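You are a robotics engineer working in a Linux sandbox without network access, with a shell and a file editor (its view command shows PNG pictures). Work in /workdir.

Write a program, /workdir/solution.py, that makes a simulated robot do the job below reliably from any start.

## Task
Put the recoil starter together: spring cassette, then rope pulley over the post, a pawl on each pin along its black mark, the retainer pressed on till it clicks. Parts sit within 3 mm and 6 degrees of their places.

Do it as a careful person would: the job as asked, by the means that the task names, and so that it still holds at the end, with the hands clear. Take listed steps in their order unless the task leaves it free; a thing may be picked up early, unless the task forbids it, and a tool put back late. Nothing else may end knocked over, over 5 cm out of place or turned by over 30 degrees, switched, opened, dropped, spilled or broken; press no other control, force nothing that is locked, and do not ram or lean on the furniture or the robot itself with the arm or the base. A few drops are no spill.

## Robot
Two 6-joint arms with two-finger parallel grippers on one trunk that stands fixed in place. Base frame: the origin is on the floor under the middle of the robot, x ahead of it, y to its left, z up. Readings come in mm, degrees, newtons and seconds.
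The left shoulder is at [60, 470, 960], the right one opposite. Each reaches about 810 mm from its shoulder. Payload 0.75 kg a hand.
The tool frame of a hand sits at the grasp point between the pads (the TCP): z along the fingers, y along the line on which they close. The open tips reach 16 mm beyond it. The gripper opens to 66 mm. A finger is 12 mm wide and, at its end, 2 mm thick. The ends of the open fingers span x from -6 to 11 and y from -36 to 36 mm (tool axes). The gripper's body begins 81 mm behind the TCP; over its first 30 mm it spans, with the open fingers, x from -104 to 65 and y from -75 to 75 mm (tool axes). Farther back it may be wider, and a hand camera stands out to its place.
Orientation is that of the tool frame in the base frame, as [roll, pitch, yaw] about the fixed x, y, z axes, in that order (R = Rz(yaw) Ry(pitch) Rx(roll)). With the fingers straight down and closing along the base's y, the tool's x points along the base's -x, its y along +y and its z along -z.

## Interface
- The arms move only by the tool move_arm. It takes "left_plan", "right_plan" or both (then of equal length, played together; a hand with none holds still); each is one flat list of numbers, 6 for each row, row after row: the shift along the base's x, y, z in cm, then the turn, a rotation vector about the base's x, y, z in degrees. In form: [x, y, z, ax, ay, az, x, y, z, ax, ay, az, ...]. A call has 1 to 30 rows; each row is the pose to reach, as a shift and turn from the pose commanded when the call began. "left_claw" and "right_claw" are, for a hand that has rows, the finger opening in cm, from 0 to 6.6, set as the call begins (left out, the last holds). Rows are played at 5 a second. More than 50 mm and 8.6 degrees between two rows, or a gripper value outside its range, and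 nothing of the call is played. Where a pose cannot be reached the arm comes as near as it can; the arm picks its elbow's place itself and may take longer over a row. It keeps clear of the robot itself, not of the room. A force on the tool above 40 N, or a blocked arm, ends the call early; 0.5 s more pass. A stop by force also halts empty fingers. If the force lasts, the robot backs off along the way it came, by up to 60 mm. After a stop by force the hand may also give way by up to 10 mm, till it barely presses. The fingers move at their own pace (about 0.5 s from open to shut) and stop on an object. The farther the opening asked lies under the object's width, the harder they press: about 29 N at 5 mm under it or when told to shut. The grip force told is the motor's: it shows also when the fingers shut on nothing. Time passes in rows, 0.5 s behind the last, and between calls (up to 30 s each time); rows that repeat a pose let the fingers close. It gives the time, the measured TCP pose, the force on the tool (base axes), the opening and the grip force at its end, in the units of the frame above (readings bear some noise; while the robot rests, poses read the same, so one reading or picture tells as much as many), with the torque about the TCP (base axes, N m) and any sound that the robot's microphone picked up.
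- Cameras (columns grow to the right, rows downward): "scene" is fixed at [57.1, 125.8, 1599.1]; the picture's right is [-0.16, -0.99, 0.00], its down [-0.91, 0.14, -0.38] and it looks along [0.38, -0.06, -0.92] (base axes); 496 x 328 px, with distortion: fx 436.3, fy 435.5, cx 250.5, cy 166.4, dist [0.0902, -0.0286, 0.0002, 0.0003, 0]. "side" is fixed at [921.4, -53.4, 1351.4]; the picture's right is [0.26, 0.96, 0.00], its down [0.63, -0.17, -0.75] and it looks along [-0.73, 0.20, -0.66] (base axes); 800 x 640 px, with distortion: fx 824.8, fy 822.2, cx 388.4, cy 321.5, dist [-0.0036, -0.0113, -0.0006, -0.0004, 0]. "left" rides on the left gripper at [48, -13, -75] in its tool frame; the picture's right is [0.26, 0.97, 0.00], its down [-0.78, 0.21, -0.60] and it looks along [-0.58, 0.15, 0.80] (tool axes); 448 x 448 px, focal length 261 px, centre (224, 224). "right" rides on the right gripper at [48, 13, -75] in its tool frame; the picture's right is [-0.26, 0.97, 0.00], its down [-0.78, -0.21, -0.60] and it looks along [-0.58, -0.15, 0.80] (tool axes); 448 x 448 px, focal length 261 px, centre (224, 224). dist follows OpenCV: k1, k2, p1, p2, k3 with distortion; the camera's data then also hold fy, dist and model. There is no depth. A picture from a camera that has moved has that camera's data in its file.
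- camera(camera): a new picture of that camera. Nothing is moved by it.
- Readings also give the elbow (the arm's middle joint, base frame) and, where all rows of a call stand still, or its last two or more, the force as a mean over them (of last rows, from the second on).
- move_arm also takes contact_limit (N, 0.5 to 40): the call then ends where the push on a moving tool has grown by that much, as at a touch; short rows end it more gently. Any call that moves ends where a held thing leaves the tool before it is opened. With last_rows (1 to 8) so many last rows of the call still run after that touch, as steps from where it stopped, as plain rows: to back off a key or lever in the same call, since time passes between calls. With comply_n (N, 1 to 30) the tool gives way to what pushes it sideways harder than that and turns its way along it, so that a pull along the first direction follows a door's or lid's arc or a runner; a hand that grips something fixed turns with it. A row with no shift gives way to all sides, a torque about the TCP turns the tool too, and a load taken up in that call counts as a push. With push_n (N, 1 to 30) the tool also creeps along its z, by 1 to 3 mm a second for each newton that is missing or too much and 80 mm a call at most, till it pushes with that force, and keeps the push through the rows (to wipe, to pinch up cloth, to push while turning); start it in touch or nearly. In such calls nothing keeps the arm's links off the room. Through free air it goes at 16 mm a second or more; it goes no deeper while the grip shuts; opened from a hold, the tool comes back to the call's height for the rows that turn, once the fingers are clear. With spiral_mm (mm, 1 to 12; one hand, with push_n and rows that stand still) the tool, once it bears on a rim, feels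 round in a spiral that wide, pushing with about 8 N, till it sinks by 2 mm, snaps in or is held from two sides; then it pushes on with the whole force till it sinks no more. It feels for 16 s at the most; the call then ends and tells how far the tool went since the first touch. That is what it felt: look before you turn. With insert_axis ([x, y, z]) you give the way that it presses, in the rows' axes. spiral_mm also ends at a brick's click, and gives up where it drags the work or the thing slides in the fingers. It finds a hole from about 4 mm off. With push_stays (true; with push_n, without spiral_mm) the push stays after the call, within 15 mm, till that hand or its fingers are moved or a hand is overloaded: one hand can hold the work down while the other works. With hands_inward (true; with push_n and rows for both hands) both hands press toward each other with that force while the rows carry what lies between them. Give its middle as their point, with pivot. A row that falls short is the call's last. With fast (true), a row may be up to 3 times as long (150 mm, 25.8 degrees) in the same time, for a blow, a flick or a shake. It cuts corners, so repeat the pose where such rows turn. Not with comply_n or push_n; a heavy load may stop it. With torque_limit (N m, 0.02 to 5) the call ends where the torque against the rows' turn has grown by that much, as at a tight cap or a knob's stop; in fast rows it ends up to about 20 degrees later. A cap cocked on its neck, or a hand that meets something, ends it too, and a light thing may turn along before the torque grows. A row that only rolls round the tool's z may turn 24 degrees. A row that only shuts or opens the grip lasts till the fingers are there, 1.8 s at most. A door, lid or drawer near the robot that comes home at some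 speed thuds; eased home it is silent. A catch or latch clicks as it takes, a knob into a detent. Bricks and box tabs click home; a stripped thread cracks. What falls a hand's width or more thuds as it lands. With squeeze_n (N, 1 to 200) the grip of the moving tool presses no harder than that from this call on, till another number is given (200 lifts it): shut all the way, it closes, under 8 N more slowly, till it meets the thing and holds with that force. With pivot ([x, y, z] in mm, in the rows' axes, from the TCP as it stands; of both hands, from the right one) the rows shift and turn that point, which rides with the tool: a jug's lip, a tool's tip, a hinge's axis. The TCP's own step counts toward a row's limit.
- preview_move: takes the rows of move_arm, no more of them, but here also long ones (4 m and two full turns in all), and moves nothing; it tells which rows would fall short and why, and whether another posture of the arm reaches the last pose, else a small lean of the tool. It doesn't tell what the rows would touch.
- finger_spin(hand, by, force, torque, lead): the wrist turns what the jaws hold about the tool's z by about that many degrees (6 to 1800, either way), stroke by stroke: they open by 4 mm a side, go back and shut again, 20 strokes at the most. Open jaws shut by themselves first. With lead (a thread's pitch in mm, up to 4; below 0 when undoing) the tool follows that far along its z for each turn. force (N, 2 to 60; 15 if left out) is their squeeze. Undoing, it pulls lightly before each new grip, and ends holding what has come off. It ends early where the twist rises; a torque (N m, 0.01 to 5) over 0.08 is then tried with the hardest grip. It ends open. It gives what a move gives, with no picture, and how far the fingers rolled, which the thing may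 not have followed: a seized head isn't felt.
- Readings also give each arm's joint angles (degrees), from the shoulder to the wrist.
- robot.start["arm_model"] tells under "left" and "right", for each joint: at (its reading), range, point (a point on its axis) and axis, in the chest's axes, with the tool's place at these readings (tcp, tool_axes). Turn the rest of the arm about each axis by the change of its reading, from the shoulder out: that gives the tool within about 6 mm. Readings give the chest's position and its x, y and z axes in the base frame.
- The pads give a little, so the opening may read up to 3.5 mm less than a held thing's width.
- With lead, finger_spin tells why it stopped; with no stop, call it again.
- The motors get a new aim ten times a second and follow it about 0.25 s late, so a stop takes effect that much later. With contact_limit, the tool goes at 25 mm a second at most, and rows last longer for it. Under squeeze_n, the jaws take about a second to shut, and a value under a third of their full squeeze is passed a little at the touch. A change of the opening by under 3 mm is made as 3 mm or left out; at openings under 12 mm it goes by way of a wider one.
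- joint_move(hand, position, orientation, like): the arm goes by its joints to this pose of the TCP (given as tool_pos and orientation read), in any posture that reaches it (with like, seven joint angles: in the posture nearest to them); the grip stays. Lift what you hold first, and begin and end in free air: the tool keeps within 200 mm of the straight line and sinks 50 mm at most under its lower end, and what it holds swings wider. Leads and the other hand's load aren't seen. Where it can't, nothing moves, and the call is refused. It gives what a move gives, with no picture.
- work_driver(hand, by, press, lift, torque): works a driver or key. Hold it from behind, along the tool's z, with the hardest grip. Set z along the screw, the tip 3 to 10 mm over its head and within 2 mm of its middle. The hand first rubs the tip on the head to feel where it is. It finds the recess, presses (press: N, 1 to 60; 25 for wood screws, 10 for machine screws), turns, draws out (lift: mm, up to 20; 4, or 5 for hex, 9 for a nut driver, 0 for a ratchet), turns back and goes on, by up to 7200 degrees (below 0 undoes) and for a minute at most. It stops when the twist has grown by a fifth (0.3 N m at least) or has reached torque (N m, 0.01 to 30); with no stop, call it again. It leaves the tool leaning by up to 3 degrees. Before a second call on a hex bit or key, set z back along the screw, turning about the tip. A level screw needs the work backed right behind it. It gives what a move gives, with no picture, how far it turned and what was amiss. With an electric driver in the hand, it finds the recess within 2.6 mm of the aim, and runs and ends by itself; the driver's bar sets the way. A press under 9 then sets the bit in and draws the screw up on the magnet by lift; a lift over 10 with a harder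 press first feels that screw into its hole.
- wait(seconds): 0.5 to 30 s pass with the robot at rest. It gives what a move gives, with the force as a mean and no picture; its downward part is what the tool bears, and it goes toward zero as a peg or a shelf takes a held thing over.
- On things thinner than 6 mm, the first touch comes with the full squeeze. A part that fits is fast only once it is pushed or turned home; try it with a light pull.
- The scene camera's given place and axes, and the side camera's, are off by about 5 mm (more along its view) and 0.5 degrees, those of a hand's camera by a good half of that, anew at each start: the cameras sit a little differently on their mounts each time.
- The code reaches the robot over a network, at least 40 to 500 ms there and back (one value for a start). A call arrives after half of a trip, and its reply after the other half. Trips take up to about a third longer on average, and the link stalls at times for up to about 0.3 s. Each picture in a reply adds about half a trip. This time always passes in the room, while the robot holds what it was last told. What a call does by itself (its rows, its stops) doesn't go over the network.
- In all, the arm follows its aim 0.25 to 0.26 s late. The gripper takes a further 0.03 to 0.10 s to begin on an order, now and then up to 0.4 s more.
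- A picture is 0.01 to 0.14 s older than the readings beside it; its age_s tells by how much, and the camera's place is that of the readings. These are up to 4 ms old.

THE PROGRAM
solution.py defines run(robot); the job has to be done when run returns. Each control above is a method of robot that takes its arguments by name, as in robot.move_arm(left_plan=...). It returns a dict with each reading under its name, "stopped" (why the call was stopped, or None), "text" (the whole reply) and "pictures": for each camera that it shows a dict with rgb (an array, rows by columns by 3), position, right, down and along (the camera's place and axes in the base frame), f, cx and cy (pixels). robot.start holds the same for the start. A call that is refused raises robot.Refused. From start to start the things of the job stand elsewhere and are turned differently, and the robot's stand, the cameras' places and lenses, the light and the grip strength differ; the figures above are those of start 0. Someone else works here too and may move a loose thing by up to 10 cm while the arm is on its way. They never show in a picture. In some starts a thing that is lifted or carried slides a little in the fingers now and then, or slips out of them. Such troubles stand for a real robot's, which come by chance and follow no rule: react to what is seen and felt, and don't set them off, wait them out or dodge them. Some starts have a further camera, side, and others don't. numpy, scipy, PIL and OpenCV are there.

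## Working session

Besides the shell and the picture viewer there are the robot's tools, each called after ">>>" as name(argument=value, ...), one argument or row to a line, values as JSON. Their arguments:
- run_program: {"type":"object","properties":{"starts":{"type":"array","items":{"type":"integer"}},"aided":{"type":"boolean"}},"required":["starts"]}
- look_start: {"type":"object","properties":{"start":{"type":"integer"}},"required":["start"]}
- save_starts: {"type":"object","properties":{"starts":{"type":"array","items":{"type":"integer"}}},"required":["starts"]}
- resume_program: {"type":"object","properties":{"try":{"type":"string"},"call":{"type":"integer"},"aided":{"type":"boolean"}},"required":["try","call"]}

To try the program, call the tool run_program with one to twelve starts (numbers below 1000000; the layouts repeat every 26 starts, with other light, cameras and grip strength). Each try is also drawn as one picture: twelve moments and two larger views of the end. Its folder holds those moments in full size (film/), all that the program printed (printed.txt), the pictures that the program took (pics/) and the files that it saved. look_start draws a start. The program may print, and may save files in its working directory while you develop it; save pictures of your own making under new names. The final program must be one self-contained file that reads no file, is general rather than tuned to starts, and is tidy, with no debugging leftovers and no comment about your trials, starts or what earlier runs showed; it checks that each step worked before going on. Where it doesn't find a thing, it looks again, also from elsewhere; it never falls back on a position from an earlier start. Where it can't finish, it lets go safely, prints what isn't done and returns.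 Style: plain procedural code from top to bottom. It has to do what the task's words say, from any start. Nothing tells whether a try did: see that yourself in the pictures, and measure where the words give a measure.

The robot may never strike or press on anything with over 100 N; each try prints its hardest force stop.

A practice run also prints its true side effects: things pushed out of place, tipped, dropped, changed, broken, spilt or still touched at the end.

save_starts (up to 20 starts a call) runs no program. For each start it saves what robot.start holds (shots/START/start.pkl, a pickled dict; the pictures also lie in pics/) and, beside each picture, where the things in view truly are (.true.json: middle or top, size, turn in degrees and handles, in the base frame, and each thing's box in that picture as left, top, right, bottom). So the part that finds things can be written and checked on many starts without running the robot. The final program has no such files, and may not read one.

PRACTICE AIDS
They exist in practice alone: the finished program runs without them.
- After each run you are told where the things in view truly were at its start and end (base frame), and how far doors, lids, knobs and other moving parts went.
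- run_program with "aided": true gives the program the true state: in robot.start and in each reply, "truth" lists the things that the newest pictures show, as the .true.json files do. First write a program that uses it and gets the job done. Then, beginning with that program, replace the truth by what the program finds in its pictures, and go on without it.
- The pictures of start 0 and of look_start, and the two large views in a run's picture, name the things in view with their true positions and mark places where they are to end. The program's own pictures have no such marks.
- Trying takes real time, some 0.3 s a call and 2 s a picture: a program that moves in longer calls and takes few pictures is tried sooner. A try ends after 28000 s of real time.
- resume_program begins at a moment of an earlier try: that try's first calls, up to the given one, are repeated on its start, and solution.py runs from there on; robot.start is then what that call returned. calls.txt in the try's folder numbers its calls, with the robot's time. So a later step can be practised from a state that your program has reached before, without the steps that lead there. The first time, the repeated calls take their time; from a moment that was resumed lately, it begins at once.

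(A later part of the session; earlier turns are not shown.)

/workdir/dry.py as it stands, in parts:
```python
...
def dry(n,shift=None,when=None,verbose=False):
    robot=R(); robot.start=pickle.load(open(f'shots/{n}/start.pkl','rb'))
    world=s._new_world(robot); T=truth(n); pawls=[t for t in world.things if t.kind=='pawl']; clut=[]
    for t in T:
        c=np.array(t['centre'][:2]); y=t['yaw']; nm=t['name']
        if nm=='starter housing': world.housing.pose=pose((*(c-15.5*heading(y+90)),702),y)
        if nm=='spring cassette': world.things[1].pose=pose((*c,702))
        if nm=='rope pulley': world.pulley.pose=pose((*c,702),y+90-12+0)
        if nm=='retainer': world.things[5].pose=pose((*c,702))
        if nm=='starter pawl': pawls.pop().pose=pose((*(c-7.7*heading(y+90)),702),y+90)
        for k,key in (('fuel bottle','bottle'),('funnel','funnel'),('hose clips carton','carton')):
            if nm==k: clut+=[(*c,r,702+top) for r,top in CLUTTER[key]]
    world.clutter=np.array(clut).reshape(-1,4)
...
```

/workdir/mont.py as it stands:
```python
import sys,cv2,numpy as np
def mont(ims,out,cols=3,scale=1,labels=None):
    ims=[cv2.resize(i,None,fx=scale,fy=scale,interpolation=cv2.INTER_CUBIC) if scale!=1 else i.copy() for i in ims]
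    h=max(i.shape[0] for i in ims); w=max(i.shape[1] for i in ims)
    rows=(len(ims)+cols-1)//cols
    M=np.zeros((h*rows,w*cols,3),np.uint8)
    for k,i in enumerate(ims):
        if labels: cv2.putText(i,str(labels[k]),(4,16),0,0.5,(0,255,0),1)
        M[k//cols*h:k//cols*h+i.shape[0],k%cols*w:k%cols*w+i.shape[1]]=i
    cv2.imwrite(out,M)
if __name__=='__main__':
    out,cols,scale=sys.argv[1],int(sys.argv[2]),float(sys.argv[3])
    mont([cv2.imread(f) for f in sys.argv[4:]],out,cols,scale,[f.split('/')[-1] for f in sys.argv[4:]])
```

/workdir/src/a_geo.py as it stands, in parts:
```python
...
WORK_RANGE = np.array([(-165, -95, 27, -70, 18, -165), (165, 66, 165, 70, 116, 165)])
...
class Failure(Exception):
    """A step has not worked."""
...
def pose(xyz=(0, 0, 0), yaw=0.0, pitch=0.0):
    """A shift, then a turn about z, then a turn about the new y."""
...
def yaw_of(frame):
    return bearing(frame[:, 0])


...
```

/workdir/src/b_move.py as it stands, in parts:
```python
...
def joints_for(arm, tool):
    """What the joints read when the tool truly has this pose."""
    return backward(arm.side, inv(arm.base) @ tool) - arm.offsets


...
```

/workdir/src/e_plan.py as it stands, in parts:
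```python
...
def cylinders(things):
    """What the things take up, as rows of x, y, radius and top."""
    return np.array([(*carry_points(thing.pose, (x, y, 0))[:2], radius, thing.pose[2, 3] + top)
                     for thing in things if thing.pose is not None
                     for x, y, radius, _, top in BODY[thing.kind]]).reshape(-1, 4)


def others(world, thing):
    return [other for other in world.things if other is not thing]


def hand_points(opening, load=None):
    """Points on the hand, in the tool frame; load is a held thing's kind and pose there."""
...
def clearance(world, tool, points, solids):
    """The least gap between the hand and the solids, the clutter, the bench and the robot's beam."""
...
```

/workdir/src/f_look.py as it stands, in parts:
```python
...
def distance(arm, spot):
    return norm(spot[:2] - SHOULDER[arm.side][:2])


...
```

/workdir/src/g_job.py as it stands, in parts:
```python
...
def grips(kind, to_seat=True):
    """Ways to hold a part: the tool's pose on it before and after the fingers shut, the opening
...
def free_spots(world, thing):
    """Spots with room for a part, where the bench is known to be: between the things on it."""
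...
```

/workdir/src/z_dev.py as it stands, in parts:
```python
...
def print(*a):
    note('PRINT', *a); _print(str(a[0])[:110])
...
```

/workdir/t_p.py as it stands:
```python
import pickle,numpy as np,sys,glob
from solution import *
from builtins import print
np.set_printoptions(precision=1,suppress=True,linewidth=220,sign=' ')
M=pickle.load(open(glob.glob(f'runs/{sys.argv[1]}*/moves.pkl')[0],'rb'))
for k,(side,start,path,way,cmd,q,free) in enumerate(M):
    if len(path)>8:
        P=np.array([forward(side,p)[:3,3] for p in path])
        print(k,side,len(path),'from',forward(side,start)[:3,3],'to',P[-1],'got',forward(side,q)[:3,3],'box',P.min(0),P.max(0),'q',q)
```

```bash
cd /workdir; sed -i "s/y=t\['yaw'\]/y=t.get('yaw',0)/" dry.py; export OMP_NUM_THREADS=1 OPENBLAS_NUM_THREADS=1; python dry.py 'range(0,13)' > d1.txt 2>&1 & python dry.py 'range(13,26)' > d2.txt 2>&1; wait; cat d1.txt d2.txt
```

```text
0 ok housing [385.  95.] rows 1602 cpu 4
     PLAN cassette 3 left tilt -30 w 54 relay [280. 160.] [-55. 47. 92. -28. 62. -37.]
     PLAN cassette 0 left tilt -5 w 54 seat [0. 0.] [-53. 37. 108. -3. 40. -21.]
     PLAN pulley 1 left tilt 5 w 52 seat [0. 0.] [-62. 63. 49. -1. 63. 13.]
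     PLAN pawl 2 left tilt 0 w 10 seat [17. 0.] [-41. 37. 106. 0. 37. -28.]
     PLAN pawl 5 right tilt 30 w 10 relay [280. 20.] [ 46. 63. 56. 8. 31. -14.]
     PLAN pawl 5 right tilt 30 w 10 relay [280. 20.] [ 46. 63. 56. 8. 31. -14.]
     PLAN pawl 2 left tilt -10 w 10 seat [-17. 0.] [-63. 57. 64. -2. 69. -11.]
     PINCH -0 left 15 [-52. 55. 61. 2. 74. 9.]
     PINCH -0 left 15 [-46. 40. 90. -2. 45. 17.]
     PLAN retainer 0 left tilt 0 w 20 seat [0. 0.] [-33. 36. 109. -0. 35. 27.]
1 ok housing [476. -22.] rows 1202 cpu 2
     PLAN cassette 4 left tilt 25 w 54 seat [0. 0.] [-36. 50. 83. 7. 22. -11.]
     PLAN pulley 4 left tilt -20 w 52 seat [0. 0.] [-49. 56. 66. 17. 71. 46.]
     PLAN pawl 2 right tilt 15 w 10 seat [17. 0.] [ 31. 49. 82. 13. 37. -41.]
     PLAN pawl 3 right tilt 15 w 10 seat [-17. 0.] [ 60. 46. 88. -16. 55. 130.]
     PINCH 6 right 15 [ 45. 64. 43. 6. 59. -23.]
     PINCH -0 right 15 [ 47. 56. 58. 4. 57. -20.]
     PLAN retainer 2 right tilt 15 w 20 seat [0. 0.] [41. 41. 99. 3. 25. -6.]
2 ok housing [440.  91.] rows 1615 cpu 4
     PLAN cassette 1 left tilt -10 w 54 seat [0. 0.] [-28. 46. 89. 13. 48. 68.]
     PLAN pulley 0 left tilt 5 w 52 seat [0. 0.] [-28. 59. 57. 1. 59. -15.]
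     PLAN pawl 12 left tilt 40 w 10 relay [500. 240.] [-56. 66. 55. 43. 32. -66.]
     PLAN pawl 11 left tilt -35 w 10 relay [560. 220.] [ -35. 66. 54. -25. 29. -141.]
     PLAN pawl 0 left tilt 0 w 10 seat [17. 0.] [-27. 49. 80. 0. 51. -57.]
     PLAN pawl 2 left tilt 0 w 10 seat [-17. 0.] [-27. 60. 57. -0. 63. 164.]
     PINCH -0 left 15 [-46. 57. 56. 0. 67. -11.]
     PINCH -0 left 15 [-44. 45. 80. 1. 50. -9.]
     PLAN retainer 8 right tilt 30 w 20 seat [0. 0.] [ 34. 51. 82. 34. 23. -55.]
3 ok housing [397. -77.] rows 1661 cpu 3
     PLAN cassette 5 left tilt 25 w 54 seat [0. 0.] [-46. 50. 82. 1. 23. -2.]
     PLAN cassette 4 left tilt 25 w 54 seat [0. 0.] [-46. 50. 82. 1. 23. -2.]
     PLAN pulley 1 right tilt -10 w 52 seat [0. 0.] [65. 60. 54. 9. 70. 55.]
     PLAN pawl 2 right tilt 15 w 10 seat [17. 0.] [60. 65. 48. -2. 52. 6.]
     PLAN pawl 0 left tilt 0 w 10 relay [320. 20.] [-44. 48. 83. -0. 49. 34.]
     PLAN pawl 0 right tilt 0 w 10 seat [-17. 0.] [62. 60. 57. -0. 63. 33.]
     PINCH -0 right 15 [ 50. 57. 56. -2. 72. -26.]
     PINCH -0 right 15 [ 49. 42. 86. 3. 48. -30.]
     PLAN retainer 0 right tilt 0 w 20 seat [0. 0.] [ 33. 41. 96. 0. 42. -42.]
4 ok housing [424. -97.] rows 1231 cpu 4
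     PLAN cassette 8 left tilt 30 w 54 seat [0. 0.] [-41. 57. 70. -5. 24. 9.]
     PLAN cassette 7 left tilt 30 w 54 seat [0. 0.] [-41. 57. 70. -5. 24. 9.]
     PLAN pulley 3 right tilt 15 w 52 seat [0. 0.] [60. 64. 47. 3. 54. -9.]
     PLAN pawl 0 right tilt 0 w 10 seat [-17. 0.] [58. 44. 91. -0. 45. 7.]
     PLAN pawl 1 right tilt -5 w 10 seat [17. 0.] [ 48. 38. 105. -1. 42. -7.]
     PINCH 0 right 15 [ 44. 43. 84. 5. 51. -61.]
     PINCH -0 right 15 [ 48. 56. 57. -4. 70. -51.]
     PLAN retainer 0 right tilt 0 w 20 seat [0. 0.] [ 34. 37. 107. -0. 36. 4.]
5 ok housing [515. 105.] rows 1694 cpu 4
     PLAN cassette 1 left tilt 10 w 54 seat [0. 0.] [-27. 33. 116. 6. 20. -17.]
     PLAN pulley 1 left tilt 10 w 52 seat [0. 0.] [-47. 32. 114. 2. 23. -5.]
     PLAN pawl 12 right tilt -35 w 10 relay [480. 0.] [ 49. 66. 53. -36. 38. -117.]
     PLAN pawl 11 right tilt -35 w 10 relay [480. 0.] [ 49. 66. 53. -36. 38. -117.]
     PLAN pawl 6 left tilt -20 w 10 seat [-17. 0.] [-53. 65. 49. 17. 52. 129.]
     PLAN pawl 8 right tilt 25 w 10 relay [480. 0.] [ 41. 61. 59. -20. 39. 43.]
     PLAN pawl 6 left tilt -20 w 10 seat [17. 0.] [-53. 65. 49. 17. 52. 129.]
     PINCH -0 left 15 [-40. 54. 61. 4. 62. -54.]
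     PINCH 4 left 15 [-42. 61. 48. 14. 63. -60.]
     PLAN retainer 1 left tilt 10 w 20 seat [0. 0.] [-52. 52. 75. 8. 46. -42.]
6 ok housing [428. -66.] rows 1521 cpu 4
     PLAN cassette 5 left tilt 25 w 54 seat [0. 0.] [-41. 47. 90. -6. 18. 10.]
     PLAN pulley 4 right tilt 20 w 52 seat [0. 0.] [62. 65. 47. -3. 48. 7.]
     PLAN pawl 1 right tilt 5 w 10 seat [-17. 0.] [ 37. 46. 88. 3. 42. -24.]
     PLAN pawl 7 left tilt -30 w 10 relay [400. 40.] [-43. 64. 56. 25. 37. 132.]
     PLAN pawl 3 right tilt 15 w 10 seat [17. 0.] [ 55. 62. 54. 5. 49. -17.]
     PINCH -0 right 15 [51. 50. 70. -3. 56. 37.]
     PINCH -0 right 15 [45. 56. 58. -0. 66. 29.]
     PLAN retainer 7 right tilt 25 w 20 seat [0. 0.] [ 37. 65. 51. 5. 40. -11.]
7 ok housing [516. -19.] rows 1495 cpu 3
     PLAN cassette 4 right tilt 25 w 54 seat [0. 0.] [31. 62. 57. -0. 36. 1.]
     PLAN pulley 4 right tilt 20 w 52 seat [0. 0.] [ 56. 60. 57. 22. 57. -80.]
     PLAN pawl 4 left tilt -10 w 10 relay [380. 40.] [-40. 59. 59. 11. 59. 102.]
     PLAN pawl 3 right tilt 20 w 10 seat [17. 0.] [59. 56. 67. -6. 37. 14.]
     PLAN pawl 5 right tilt -25 w 10 seat [-17. 0.] [22. 61. 59. 20. 77. 45.]
     PLAN nopinch
     PINCH 0 right 15 [47. 57. 59. -3. 45. 8.]
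     PLAN retainer 4 right tilt 20 w 20 seat [0. 0.] [ 40. 42. 99. 5. 20. -10.]
8 ok housing [409.  69.] rows 1368 cpu 3
     PLAN cassette 0 left tilt 0 w 54 seat [0. 0.] [-44. 33. 117. -0. 30. 1.]
     PLAN pulley 1 left tilt -10 w 52 seat [0. 0.] [-57. 39. 100. -12. 46. -52.]
     PLAN pawl 6 left tilt 25 w 10 seat [-17. 0.] [-51. 65. 51. 12. 41. -27.]
     PLAN pawl 1 right tilt 0 w 10 relay [360. -40.] [48. 43. 93. -0. 44. 67.]
     PLAN pawl 1 left tilt 10 w 10 seat [17. 0.] [-61. 62. 54. 6. 56. -34.]
     PINCH -0 left 15 [-49. 44. 82. 3. 50. -33.]
     PINCH -0 left 15 [-49. 56. 57. 0. 67. -31.]
     PLAN retainer 0 left tilt -5 w 20 seat [0. 0.] [-64. 54. 68. 5. 60. 54.]
9 ok housing [474. 138.] rows 1486 cpu 3
     PLAN cassette 0 left tilt -5 w 54 seat [0. 0.] [-24. 42. 96. 4. 46. 33.]
     PLAN pulley 0 left tilt 0 w 52 seat [0. 0.] [-40. 33. 112. -0. 35. 6.]
     PLAN pawl 1 left tilt -5 w 10 seat [-17. 0.] [-52. 49. 80. 4. 55. 35.]
     PLAN pawl 69 right tilt 35 w 10 relay [500. 20.] [ 45. 64. 57. -16. 26. 24.]
     PLAN pawl 69 right tilt 35 w 10 relay [500. 20.] [ 45. 64. 57. -16. 26. 24.]
     PLAN pawl 7 left tilt -20 w 10 relay [440. 260.] [-50. 64. 52. 15. 48. 137.]
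     PLAN pawl 0 left tilt 0 w 10 seat [17. 0.] [-29. 41. 98. -0. 41. 2.]
     PINCH -0 left 15 [-38. 44. 82. 2. 49. -19.]
     PINCH -0 left 15 [-40. 55. 58. 0. 66. -20.]
     PLAN retainer 0 left tilt 0 w 20 seat [0. 0.] [-22. 27. 131. 0. 22. -7.]
10 ok housing [288. -67.] rows 1433 cpu 3
     PLAN cassette 1 left tilt 10 w 54 seat [0. 0.] [-45. 50. 79. 0. 41. -0.]
     PLAN pulley 1 left tilt 5 w 52 seat [0. 0.] [-56. 36. 106. 4. 34. -29.]
     PLAN pawl 2 left tilt 15 w 10 seat [17. 0.] [-48. 60. 59. -7. 47. 26.]
     PLAN pawl 8 left tilt -25 w 10 relay [360. 20.] [-42. 53. 76. 26. 32. 126.]
     PLAN pawl 5 right tilt -10 w 10 seat [-17. 0.] [ 62. 59. 61. -10. 55. -122.]
     PINCH -0 right 15 [ 61. 49. 72. -3. 69. -17.]
     PLAN nopinch
     PLAN retainer 0 right tilt 0 w 20 seat [0. 0.] [37. 46. 87. -0. 48. 22.]
11 ok housing [343.  20.] rows 1326 cpu 3
     PLAN cassette 0 left tilt 0 w 54 seat [0. 0.] [-38. 33. 118. -0. 30. 7.]
     PLAN pulley 0 left tilt -5 w 52 seat [0. 0.] [-42. 45. 87. -3. 53. -29.]
     PLAN pawl 2 right tilt 5 w 10 seat [-17. 0.] [ 47. 64. 48. 2. 63. -17.]
     PLAN pawl 1 right tilt 5 w 10 seat [-17. 0.] [ 47. 64. 48. 2. 63. -17.]
     PLAN pawl 3 right tilt 10 w 10 seat [17. 0.] [ 45. 45. 89. 4. 36. -16.]
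     PINCH 1 left 15 [-58. 44. 82. 3. 50. -30.]
     PINCH -0 right 15 [56. 54. 61. 5. 65. 84.]
     PLAN retainer 3 left tilt -15 w 20 seat [0. 0.] [-47. 65. 48. 15. 61. 111.]
12 ok housing [ 509. -136.] rows 2147 cpu 4
     PLAN cassette 61 left tilt 10 w 54 relay [440. 20.] [-36. 39. 103. 12. 30. -46.]
     PLAN cassette 2 right tilt 15 w 54 seat [0. 0.] [52. 64. 51. -1. 50. 3.]
     PLAN pulley 4 right tilt 25 w 52 seat [0. 0.] [62. 62. 54. -7. 39. 14.]
     PLAN pawl 5 left tilt 20 w 10 relay [440. 0.] [-45. 64. 52. 19. 53. -61.]
     PLAN pawl 2 right tilt 10 w 10 seat [-17. 0.] [ 50. 64. 49. 4. 57. -21.]
     PLAN pawl 4 left tilt 15 w 10 relay [440. 0.] [-37. 62. 55. 12. 52. -44.]
     PLAN pawl 3 right tilt -10 w 10 seat [17. 0.] [ 49. 65. 48. 8. 60. 136.]
     PINCH 2 right 15 [ 35. 60. 51. 10. 68. -79.]
     PINCH 0 right 15 [31. 50. 70. 12. 59. 95.]
     PLAN retainer 9 right tilt -30 w 20 seat [0. 0.] [ 43. 66. 50. -11. 35. -160.]
13 ok housing [444. 176.] rows 1295 cpu 3
     PLAN cassette 1 left tilt -10 w 54 seat [0. 0.] [-20. 39. 103. 9. 46. 33.]
     PLAN pulley 0 left tilt 0 w 52 seat [0. 0.] [-34. 29. 122. -0. 29. 20.]
     PLAN pawl 3 left tilt -15 w 10 relay [440. 300.] [-36. 57. 66. 8. 44. 153.]
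     PLAN pawl 0 left tilt 0 w 10 seat [17. 0.] [-24. 39. 103. -0. 38. 7.]
     PLAN pawl 9 left tilt -35 w 10 relay [380. 280.] [ -45. 66. 53. -37. 39. -114.]
     PLAN pawl 0 left tilt 0 w 10 seat [-17. 0.] [-31. 34. 114. 0. 32. -20.]
     PINCH -0 left 15 [-36. 37. 95. 0. 42. -3.]
     PINCH -0 left 15 [-39. 53. 64. -1. 73. -5.]
     PLAN retainer 1 left tilt 10 w 20 seat [0. 0.] [-49. 61. 54. 1. 55. -5.]
14 ok housing [410. -63.] rows 1500 cpu 3
     PLAN cassette 3 left tilt 20 w 54 seat [0. 0.] [-42. 43. 98. -3. 20. 6.]
     PLAN pulley 4 left tilt -20 w 52 seat [0. 0.] [-46. 44. 91. -10. 63. -22.]
     PLAN pawl 4 left tilt 15 w 10 relay [360. 80.] [-47. 66. 46. 13. 58. -55.]
     PLAN pawl 3 right tilt 15 w 10 seat [17. 0.] [ 61. 65. 47. 3. 52. -10.]
     PLAN pawl 4 right tilt 25 w 10 relay [ 520. -100.] [41. 65. 51. -6. 40. 14.]
     PLAN pawl 3 right tilt -5 w 10 seat [-17. 0.] [ 38. 64. 49. 3. 63. 147.]
     PINCH -0 right 15 [ 49. 45. 80. 3. 51. -26.]
     PINCH -0 right 15 [ 49. 57. 55. 0. 68. -25.]
     PLAN retainer 0 right tilt 0 w 20 seat [0. 0.] [34. 48. 81. -0. 50. 4.]
15 ok housing [388. -40.] rows 1592 cpu 3
     PLAN cassette 1 left tilt 15 w 54 seat [0. 0.] [-39. 47. 86. -3. 32. 8.]
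     PLAN pulley 1 right tilt -10 w 52 seat [0. 0.] [ 65. 62. 52. 11. 64. 102.]
     PLAN pawl 1 right tilt 0 w 10 seat [17. 0.] [43. 45. 88. -0. 46. 5.]
     PLAN pawl 9 left tilt -20 w 10 relay [340. 80.] [-43. 61. 59. 8. 41. 160.]
     PLAN pawl 2 left tilt -15 w 10 seat [-17. 0.] [-56. 57. 66. 4. 72. 13.]
     PINCH 1 right 15 [ 53. 46. 79. 2. 51. -20.]
     PINCH 1 left 15 [ -49. 60. 53. -20. 58. -111.]
     PLAN retainer 1 right tilt -5 w 20 seat [0. 0.] [61. 43. 92. 6. 47. 57.]
16 ok housing [433. 106.] rows 1387 cpu 4
     PLAN cassette 3 left tilt -20 w 54 seat [0. 0.] [-53. 40. 105. -21. 50. -37.]
     PLAN pulley 0 left tilt 5 w 52 seat [0. 0.] [-57. 63. 48. 0. 64. -2.]
     PLAN pawl 4 left tilt -20 w 10 relay [300. 80.] [-49. 65. 50. 14. 49. 139.]
     PLAN pawl 0 left tilt 0 w 10 seat [-17. 0.] [-58. 44. 92. 0. 45. -8.]
     PLAN pawl 1 left tilt 0 w 10 seat [17. 0.] [-37. 32. 118. 0. 30. -97.]
     PINCH -0 left 15 [-46. 53. 63. 0. 64. -12.]
     PINCH -0 left 15 [-43. 43. 85. 1. 48. -10.]
     PLAN retainer 4 left tilt 25 w 20 relay [380. 220.] [-43. 65. 50. 16. 44. -37.]
     PLAN retainer 0 left tilt 0 w 20 seat [0. 0.] [-38. 37. 106. 0. 37. -3.]
17 FAIL no arm can bring the retainer to its seat housing [487.  13.] rows 1439 cpu 4
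     PLAN cassette 3 left tilt -20 w 54 seat [0. 0.] [-43. 45. 94. 1. 62. 1.]
     PLAN pulley 3 left tilt -20 w 52 seat [0. 0.] [-50. 59. 59. 7. 80. 19.]
     PLAN pawl 3 right tilt 0 w 10 relay [380. -40.] [ 38. 61. 56. 0. 64. -46.]
     PLAN pawl 3 left tilt 15 w 10 seat [17. 0.] [-57. 60. 60. -5. 46. 17.]
     PLAN pawl 6 left tilt 30 w 10 seat [-17. 0.] [-61. 64. 56. 1. 31. -1.]
     PLAN nopinch
     PINCH 0 left 15 [-45. 56. 58. 0. 50. -0.]
18 ok housing [479.  69.] rows 1480 cpu 3
     PLAN cassette 1 left tilt 5 w 54 seat [0. 0.] [-32. 35. 112. -8. 31. 66.]
     PLAN pulley 0 left tilt 5 w 52 seat [0. 0.] [-47. 33. 111. -3. 31. 22.]
     PLAN pawl 1 right tilt 15 w 10 relay [320. 80.] [ 42. 48. 84. -15. 36. 47.]
     PLAN pawl 0 left tilt 5 w 10 seat [17. 0.] [-55. 44. 92. -6. 42. 61.]
     PLAN pawl 1 left tilt -10 w 10 relay [320. 120.] [-60. 47. 86. -10. 53. -50.]
     PLAN pawl 1 left tilt 10 w 10 seat [-17. 0.] [-54. 37. 108. 1. 25. -4.]
     PINCH 2 left 15 [-47. 59. 53. 12. 58. -50.]
     PINCH -0 left 15 [-45. 53. 63. 4. 60. -43.]
     PLAN retainer 1 left tilt 5 w 20 seat [0. 0.] [-56. 54. 68. -0. 52. 4.]
19 FAIL no arm can bring the cassette to its seat housing [422. 100.] rows 278 cpu 1
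20 ok housing [449.  13.] rows 1322 cpu 3
     PLAN cassette 2 left tilt -15 w 54 seat [0. 0.] [-41. 35. 114. 17. 42. 35.]
     PLAN pulley 2 left tilt -15 w 52 seat [0. 0.] [-50. 40. 98. -15. 52. -40.]
     PLAN pawl 4 left tilt -15 w 10 seat [-17. 0.] [-61. 50. 79. -20. 48. -91.]
     PLAN pawl 2 left tilt 10 w 10 seat [17. 0.] [-32. 39. 103. -15. 41. 110.]
     PINCH -0 left 15 [-47. 55. 60. -2. 55. 12.]
     PINCH 2 left 15 [-51. 58. 55. -2. 52. 9.]
     PLAN retainer 2 right tilt 15 w 20 seat [0. 0.] [ 43. 40. 100. 1. 25. -3.]
21 FAIL no arm can bring the pawl to its seat housing [491. 132.] rows 535 cpu 2
     PLAN cassette 0 left tilt 0 w 54 seat [0. 0.] [-49. 40. 100. 0. 40. -4.]
     PLAN pulley 3 left tilt 15 w 52 seat [0. 0.] [-51. 66. 45. -2. 55. 6.]
22 FAIL no arm can bring the pawl to its seat housing [417.  42.] rows 661 cpu 2
     PLAN cassette 0 left tilt 0 w 54 seat [0. 0.] [-38. 30. 126. -0. 25. 52.]
     PLAN pulley 0 left tilt 0 w 52 seat [0. 0.] [-46. 38. 101. -0. 41. 10.]
     PLAN pawl 2 left tilt 0 w 10 seat [17. 0.] [-61. 62. 54. -0. 64. 2.]
23 ok housing [444.  34.] rows 1517 cpu 4
     PLAN cassette 1 left tilt -10 w 54 seat [0. 0.] [-37. 47. 86. 5. 56. 20.]
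     PLAN pulley 2 left tilt -10 w 52 seat [0. 0.] [-59. 42. 93. -7. 53. -30.]
     PLAN pawl 5 right tilt 30 w 10 relay [320. 80.] [ 40. 64. 54. 15. 34. -27.]
     PLAN pawl 5 right tilt 30 w 10 relay [320. 80.] [ 40. 64. 54. 15. 34. -27.]
     PLAN pawl 1 left tilt 10 w 10 seat [-17. 0.] [-53. 43. 95. -14. 38. 69.]
     PLAN pawl 1 left tilt 5 w 10 seat [17. 0.] [-36. 50. 78. 3. 48. -32.]
     PINCH -0 left 15 [-47. 54. 62. -0. 59. 1.]
     PINCH 0 left 15 [-50. 58. 54. 0. 58. -2.]
     PLAN retainer 3 right tilt 20 w 20 seat [0. 0.] [ 47. 41. 101. -17. 20. 31.]
24 ok housing [448.  67.] rows 1594 cpu 4
     PLAN cassette 1 left tilt -5 w 54 seat [0. 0.] [-32. 42. 97. 5. 45. 39.]
     PLAN pulley 0 left tilt 0 w 52 seat [0. 0.] [-46. 33. 111. -0. 35. 24.]
     PLAN pawl 3 left tilt 20 w 10 seat [-17. 0.] [-54. 64. 51. -16. 50. 47.]
     PLAN pawl 2 right tilt 0 w 10 relay [400. -40.] [43. 53. 72. -0. 55. 44.]
     PLAN pawl 2 left tilt 15 w 10 seat [17. 0.] [-57. 62. 55. 2. 48. -7.]
     PINCH -0 left 15 [-45. 49. 71. 1. 55. -6.]
     PINCH 0 left 15 [-48. 57. 54. 1. 63. -9.]
     PLAN retainer 8 right tilt 35 w 20 seat [0. 0.] [ 39. 66. 52. 7. 28. -11.]
25 ok housing [395. -14.] rows 1409 cpu 3
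     PLAN cassette 0 right tilt 5 w 54 seat [0. 0.] [39. 48. 83. 1. 44. -7.]
     PLAN pulley 2 left tilt -10 w 52 seat [0. 0.] [-56. 41. 96. -3. 53. -11.]
     PLAN pawl 1 left tilt -10 w 10 seat [17. 0.] [-62. 52. 75. -9. 60. -43.]
     PLAN pawl 3 right tilt 25 w 10 relay [ 480. -100.] [ 30. 63. 55. 17. 40. -37.]
     PLAN pawl 0 right tilt 5 w 10 seat [-17. 0.] [41. 57. 63. 1. 55. -9.]
     PINCH -0 right 15 [55. 51. 68. -0. 56. 1.]
     PINCH 0 right 15 [52. 59. 52. 0. 64. -3.]
     PLAN retainer 5 right tilt 25 w 20 seat [0. 0.] [38. 66. 48. 4. 41. -9.]
```

```bash
cd /workdir; for n in 9 12 17 19 21 22; do grep -A7 "^$n " summary.txt | cut -c1-230 | sed 's/\[128.*55.0\]//; s/\[702.*//' ; done; sed -n 1,3p t_p.py >/dev/null; python - <<'E'
import cv2
from mont import mont
ims=[cv2.resize(cv2.imread(f'shots/{n}/pics/000_scene.png'),None,fx=1.3,fy=1.3) for n in (9,12,17,19,21,22)]
mont(ims,'pics/m.png',2)
E
```

```text
9 ['scene', 'right', 'left', 'side'] L [337.9, 246.5, 1015.0] [179.3, -1.0, 180.0] R [344.0, -75.1, 960.6] [-178.9, -0.8, -179.7] chest [-0.1, -0.0, 960.1] scene [ 515.1   27.9 1618.6] (328, 496, 3) 379
     starter housing [485.0, 149.0, 729.0]  -47.0 
     spring cassette [454.0, 307.0, 707.0] [56.0, 53.0, 10.0] -83.0 
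     rope pulley [351.0, 224.0, 718.0] [78.0, 78.0, 32.0] -19.0 
     starter pawl [370.0, 95.0, 706.0] [12.0, 27.0, 9.0] -168.0 
     starter pawl [563.0, -19.0, 706.0] [12.0, 27.0, 9.0] -112.0 
     retainer [336.0, 358.0, 709.0] [42.0, 40.0, 14.0] 96.0 
    other: [('fuel bottle cap', [495.0, 424.0], 896.0), ('fuel bottle', [495.0, 424.0], 892.0), ('funnel', [608.0, 339.0], 802.0)]
12 ['scene', 'right', 'left', 'side'] L [384.2, 162.3, 971.5] [179.1, -0.9, 179.8] R [367.3, -197.0, 942.6] [-179.3, -0.8, -179.6] chest [-0.0, -0.1, 959.9] scene [ 780.1 -177.5 1889.6] (328, 496, 3) 438
     starter housing [499.0, -124.0, 729.0]  38.0 
     spring cassette [435.0, 223.0, 707.0] [56.0, 53.0, 10.0] 137.0 
     rope pulley [377.0, 97.0, 718.0] [78.0, 78.0, 32.0] 124.0 
     starter pawl [552.0, 131.0, 706.0] [12.0, 27.0, 9.0] 101.0 
     starter pawl [528.0, 76.0, 706.0] [12.0, 27.0, 9.0] 129.0 
     retainer [572.0, -29.0, 709.0] [42.0, 40.0, 14.0] 37.0 
    other: [('fuel bottle cap', [530.0, 318.0], 896.0), ('fuel bottle', [530.0, 318.0], 892.0), ('funnel', [643.0, 234.0], 802.0), ('hose clips carton', [721.0, 78.0], 772.0)]
17 ['scene', 'right', 'left', 'side'] L [373.6, 185.4, 990.7] [179.4, -0.9, 179.7] R [332.1, -118.9, 1043.6] [-179.0, -0.8, -179.8] chest [-0.1, -0.1, 960.1] scene [ 532.2  -52.3 1653.1] (328, 496, 3) 370
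     starter housing [499.0, 3.0, 729.0]  -132.0 
     spring cassette [336.0, 215.0, 707.0] [56.0, 53.0, 10.0] 85.0 
     rope pulley [389.0, 119.0, 718.0] [78.0, 78.0, 32.0] -45.0 
     starter pawl [382.0, -100.0, 706.0] [12.0, 27.0, 9.0] 41.0 
     starter pawl [501.0, -136.0, 706.0] [12.0, 27.0, 9.0] -175.0 
     retainer [621.0, -62.0, 709.0] [42.0, 40.0, 14.0] -146.0 
    other: [('fuel bottle cap', [460.0, 318.0], 896.0), ('fuel bottle', [460.0, 318.0], 892.0), ('funnel', [573.0, 233.0], 802.0), ('hose clips carton', [651.0, 78.0], 772.0), ('parts scale tare button', [629.0, 424.0], 0)]
19 ['scene', 'right', 'left', 'side'] L [338.4, 306.8, 996.8] [179.4, -1.0, 179.9] R [285.3, -25.6, 911.7] [-178.8, -0.8, -179.6] chest [-0.1, 0.1, 960.1] scene [ 165.5  300.2 1683.9] (328, 496, 3) 369
     starter housing [435.0, 108.0, 729.0]  -59.0 
     spring cassette [591.0, 54.0, 707.0] [56.0, 53.0, 10.0] -47.0 
     rope pulley [270.0, 317.0, 718.0] [78.0, 78.0, 32.0] -132.0 
     starter pawl [378.0, -15.0, 706.0] [12.0, 27.0, 9.0] 22.0 
     starter pawl [419.0, -76.0, 706.0] [12.0, 27.0, 9.0] -125.0 
     retainer [579.0, -29.0, 709.0] [42.0, 40.0, 14.0] -44.0 
    other: [('fuel bottle cap', [459.0, 389.0], 896.0), ('fuel bottle', [459.0, 389.0], 892.0), ('funnel', [573.0, 304.0], 802.0), ('hose clips carton', [650.0, 149.0], 772.0), ('parts scale tare button', [628.0, 495.0], 0)]
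21 ['scene', 'right', 'left', 'side'] L [366.6, 199.2, 934.3] [179.3, -0.8, 179.9] R [393.2, -137.6, 960.0] [-179.1, -0.8, -179.7] chest [-0.0, -0.0, 959.9] scene [ 130.5  -12.7 1563.4] (328, 496, 3) 438
     starter housing [502.0, 143.0, 729.0]  -44.0 
     spring cassette [339.0, 145.0, 707.0] [56.0, 53.0, 10.0] 70.0 
     rope pulley [453.0, -25.0, 718.0] [78.0, 78.0, 32.0] 61.0 
     starter pawl [556.0, 19.0, 706.0] [12.0, 27.0, 9.0] 141.0 
     starter pawl [550.0, 58.0, 706.0] [12.0, 27.0, 9.0] 119.0 
     retainer [404.0, 284.0, 709.0] [42.0, 40.0, 14.0] 173.0 
    other: [('fuel bottle cap', [495.0, 424.0], 896.0), ('fuel bottle', [495.0, 424.0], 892.0), ('funnel', [608.0, 339.0], 802.0), ('hose clips carton', [686.0, 184.0], 772.0)]
22 ['scene', 'right', 'left', 'side'] L [417.6, 328.6, 1029.3] [179.5, -1.1, 179.9] R [395.8, -129.1, 938.3] [-179.1, -0.9, -179.7] chest [-0.1, -0.1, 959.9] scene [ 607.8  181.9 1580.6] (328, 496, 3) 438
     starter housing [429.0, 52.0, 729.0]  -49.0 
     spring cassette [316.0, 272.0, 707.0] [56.0, 53.0, 10.0] 40.0 
     rope pulley [353.0, 162.0, 718.0] [78.0, 78.0, 32.0] -59.0 
     starter pawl [329.0, -12.0, 706.0] [12.0, 27.0, 9.0] 38.0 
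     starter pawl [560.0, 22.0, 706.0] [12.0, 27.0, 9.0] 61.0 
     retainer [434.0, -127.0, 709.0] [42.0, 40.0, 14.0] 166.0 
    other: [('fuel bottle cap', [424.0, 354.0], 896.0), ('fuel bottle', [424.0, 354.0], 892.0), ('funnel', [537.0, 269.0], 802.0), ('parts scale tare button', [593.0, 459.0], 0), ('hose clips carton', [615.0, 113.0], 772.0), ('par
```

View /workdir/pics/m.png

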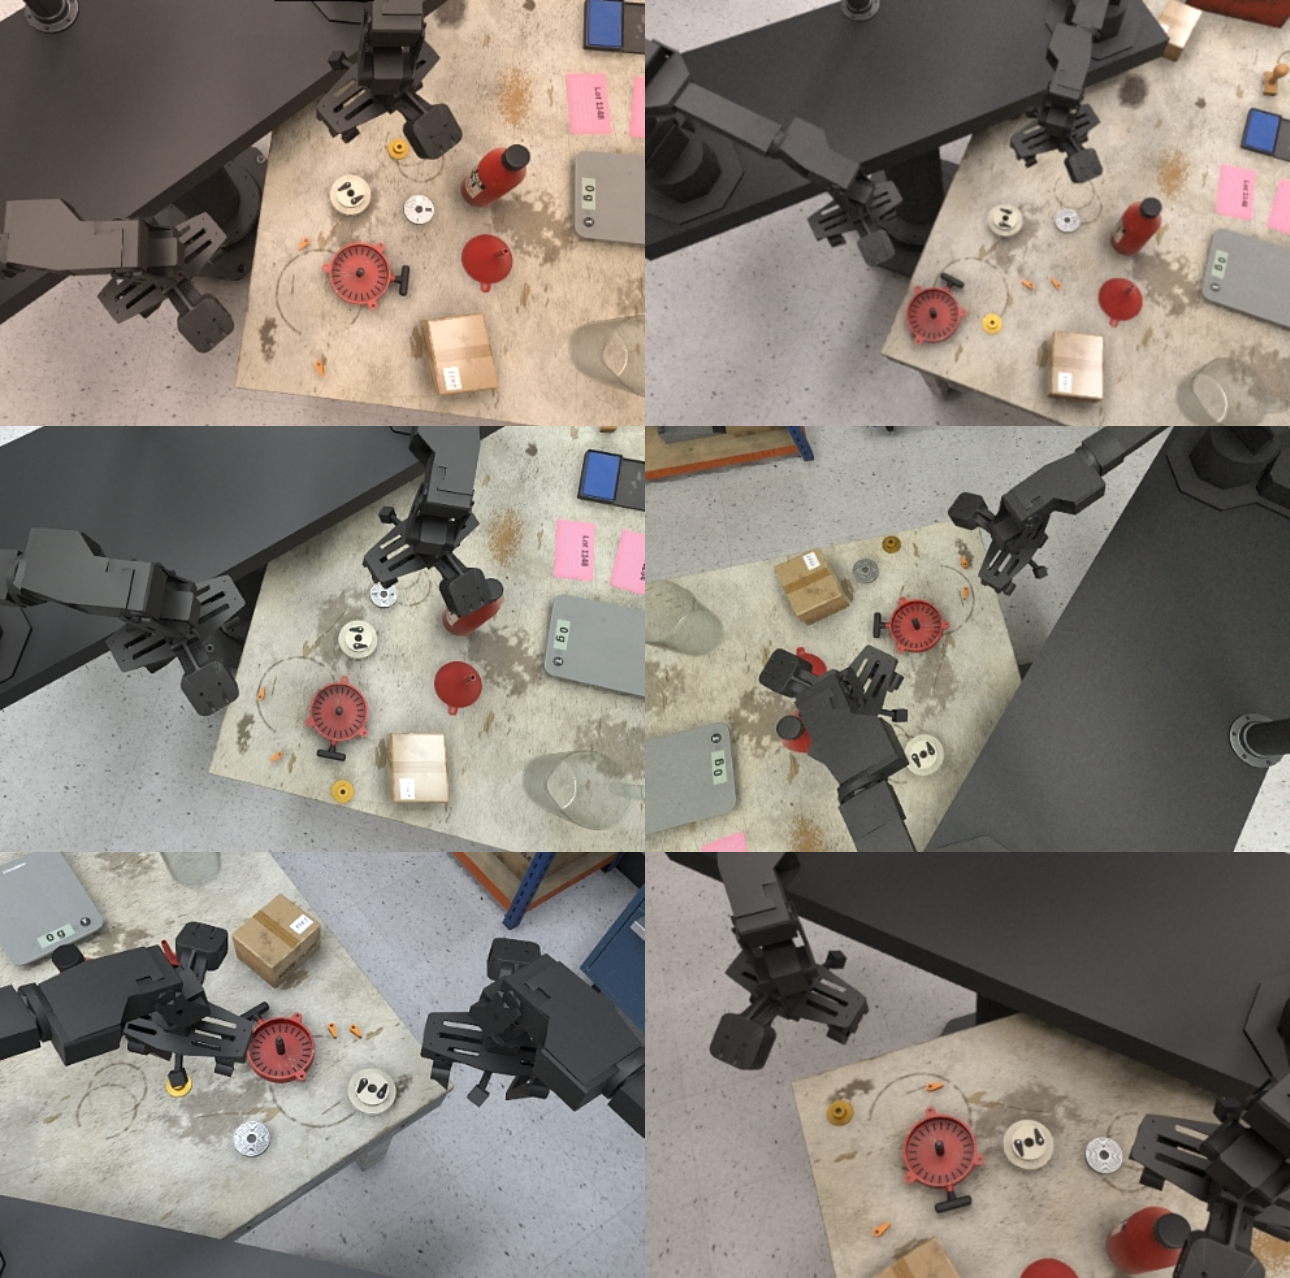

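```bash
cd /workdir; cat > t_d.py <<'E'
from dry import *
import dry as D
plan0=s.plan
def plan(world,thing):
    try:
        r=plan0(world,thing)
        last=float([l for l in s.NOTES if l.startswith('PLAN')][-1].split()[2])
        if last<30: return r
    except Failure: r=None
    print(thing.kind,thing.pose[:2,3],round(yaw_of(thing.pose)),[round(distance(a,thing.pose[:2,3])) for a in world.arms])
    solids=cylinders(others(world,thing))
    for arm in world.arms:
        rows=[]
        for g in grips(thing.kind,False):
            tool=thing.pose@g.pose; q=joints_for(arm,tool)
            over=np.abs(q-q.clip(*WORK_RANGE)).sum()
            rows.append((over,g.tilt,g.skew,q,clearance(world,tool,hand_points(g.opening),solids),clearance(world,tool,hand_points(g.width+12),solids)))
        rows.sort(key=lambda r:r[0]+max(0,3-r[5]))
        for x in rows[:5]: print('   ',arm.side,round(x[0],1),x[1],x[2],x[3],round(x[4]),round(x[5]))
    print('   spots',len(free_spots(world,thing)))
    if r is None: raise Failure('x')
    return r
s.plan=plan
for n in eval(sys.argv[1]): D.dry(n)
E
python t_d.py '[9,12,17,19,21,22]'
```

```text
pawl [556. -16.] -22 [694, 672]
    left 1.2 40 -22 [-42.  67.  52. -22.  23.  30.] 10 10
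    left 1.4 40 0 [-47.  67.  52.  24.  23. -33.] 13 13
    left 1.9 45 0 [-48.  66.  58.  41.  16. -50.] 11 11
    left 2.9 -35 0 [-47.  69.  47.  16.  31. 154.] 3 3
    left 3.0 45 -22 [-42.  66.  58. -38.  15.  47.] 2 2
    right 0.0 35 44 [ 45.  64.  57. -16.  26.  24.] 41 41
    right 0.0 -35 44 [  45.   63.   59.  -17.   24. -155.] 26 26
    right 0.0 -30 44 [  44.   65.   52.  -11.   33. -161.] 38 38
    right 0.4 45 22 [ 51.  66.  57. -57.  33.  83.] 24 24
    right 0.5 30 44 [ 44.  67.  49. -10.  35.  18.] 50 50
   spots 58
pawl [556. -16.] -22 [694, 672]
    left 1.2 40 -22 [-42.  67.  52. -22.  23.  30.] 10 10
    left 1.4 40 0 [-47.  67.  52.  24.  23. -33.] 13 13
    left 1.9 45 0 [-48.  66.  58.  41.  16. -50.] 11 11
    left 2.9 -35 0 [-47.  69.  47.  16.  31. 154.] 3 3
    left 3.0 45 -22 [-42.  66.  58. -38.  15.  47.] 2 2
    right 0.0 35 44 [ 45.  64.  57. -16.  26.  24.] 41 41
    right 0.0 -35 44 [  45.   63.   59.  -17.   24. -155.] 26 26
    right 0.0 -30 44 [  44.   65.   52.  -11.   33. -161.] 38 38
    right 0.4 45 22 [ 51.  66.  57. -57.  33.  83.] 24 24
    right 0.5 30 44 [ 44.  67.  49. -10.  35.  18.] 50 50
   spots 58
9 ok housing [474. 138.] rows 1486 cpu 4
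cassette [435. 223.] 0 [449, 788]
    left 0.0 -5 0 [-32.  45.  90.  -3.  50. -30.] 9 9
    left 0.0 0 0 [-33.  43.  94.   0.  43. -33.] 20 20
    left 0.0 5 0 [-34.  41.  99.   5.  36. -38.] 28 28
    left 0.0 10 0 [-36.  39. 103.  12.  30. -46.] 28 28
    left 0.0 15 0 [-37.  38. 106.  22.  25. -57.] 30 30
    right 31.4 5 0 [  61.   82.   11.    1.   92. -164.] 22 22
    right 31.4 5 0 [ 62.  82.  11.  -2.  92. 152.] 20 20
    right 31.4 5 0 [  61.   82.   11.    3.   91. -149.] 18 18
    right 31.5 5 0 [ 62.  82.  11.  -3.  91. 137.] 8 8
    right 31.5 5 0 [  61.   82.   11.    4.   91. -134.] 21 21
   spots 22
12 ok housing [ 509. -136.] rows 2147 cpu 4
retainer [621. -62.] 0 [773, 694]
    left 31.2 5 0 [ -44.   81.   11.    1.   92. -164.] 18 21
    left 31.2 5 0 [-43.  81.  11.  -2.  92. 152.] 18 18
    left 31.2 5 0 [ -44.   81.   11.    3.   92. -149.] 16 17
    left 31.2 5 0 [-43.  81.  11.  -3.  91. 137.] 15 18
    left 31.2 5 0 [ -44.   81.   11.    4.   91. -134.] 14 17
    right 0.0 40 0 [ 37.  66.  54. -14.  21.  18.] 3 4
    right 0.0 -40 0 [ 34.  66.  56.  21.  21. 152.] 2 6
    right 0.2 40 0 [ 34.  66.  53.  19.  22. -27.] 3 8
    right 1.3 50 0 [ 29.  67.  57.  67.  25. -86.] 12 18
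    right 0.0 -40 0 [  38.   65.   56.  -15.   19. -160.] -1 2
   spots 54
17 FAIL x housing [487.  13.] rows 1439 cpu 4
cassette [591.  54.] 0 [675, 746]
    left 0.0 45 0 [-44.  64.  62.  58.  24. -78.] 1 1
    left 4.6 40 0 [-47.  71.  45.  43.  43. -73.] 10 10
    left 0.0 40 0 [-44.  65.  57.  41.  28. -60.] -2 -2
    left 0.0 -35 0 [-43.  66.  53.  30.  33. 130.] -2 -2
    left 3.6 45 0 [-48.  70.  50.  54.  40. -84.] 2 2
    right 12.6 50 0 [45. 78. 35.  1. 17. -2.] 8 8
    right 15.5 50 0 [ 49.  81.  27. -33.  27.  43.] 11 11
    right 16.5 50 0 [ 40.  82.  26.  34.  27. -44.] 12 12
    right 23.1 45 0 [45. 83. 21.  1. 31. -1.] 12 12
    right 31.6 5 0 [ 45.  82.  11.  -1.  92. 165.] 11 11
   spots 35
19 FAIL x housing [422. 100.] rows 278 cpu 2
pawl [557.  62.] -151 [643, 728]
    left 0.0 -20 -44 [-41.  65.  50.   7.  46. 160.] 2 3
    left 0.0 25 -44 [-42.  63.  56.  11.  38. -23.] 1 3
    left 0.1 20 -44 [-41.  66.  47.   7.  48. -19.] 3 5
    left 0.0 30 -44 [-42.  60.  63.  17.  29. -29.] 0 2
    left 0.0 -25 -44 [-42.  62.  58.  11.  36. 156.] 0 1
    right 8.2 45 0 [ 49.  74.  40. -17.  22.  22.] -1 5
    right 7.9 50 22 [ 43.  74.  43.  46.  20. -57.] 2 2
    right 10.1 45 22 [ 43.  76.  36.  29.  28. -40.] 5 5
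    right 10.6 -40 0 [  49.   77.   33.  -11.   31. -164.] 0 6
    right 11.1 50 0 [ 49.  72.  47. -32.  13.  38.] -2 5
   spots 40
21 FAIL x housing [491. 132.] rows 535 cpu 2
pawl [567.  18.] 151 [679, 704]
    left 0.1 40 0 [-47.  66.  55.  40.  29. -59.] -3 2
    left 2.0 35 0 [-47.  68.  48.  28.  35. -47.] -5 0
    left 0.0 45 0 [-48.  65.  59.  56.  25. -76.] -4 -4
    left 5.2 30 0 [-46.  71.  39.  20.  44. -39.] -7 0
    left 3.9 -30 0 [-46.  70.  43.  20.  42. 140.] -6 -5
    right 5.4 40 44 [ 48.  71.  43. -29.  31.  43.] 10 10
    right 3.4 45 44 [ 49.  69.  50. -43.  24.  57.] 1 1
    right 2.6 50 44 [ 49.  69.  55. -64.  20.  79.] -1 -1
    right 4.6 -40 44 [  48.   71.   46.  -30.   29. -135.] 0 0
    right 7.5 -35 44 [  48.   73.   37.  -21.   38. -145.] 3 3
   spots 56
22 FAIL x housing [417.  42.] rows 661 cpu 2
```

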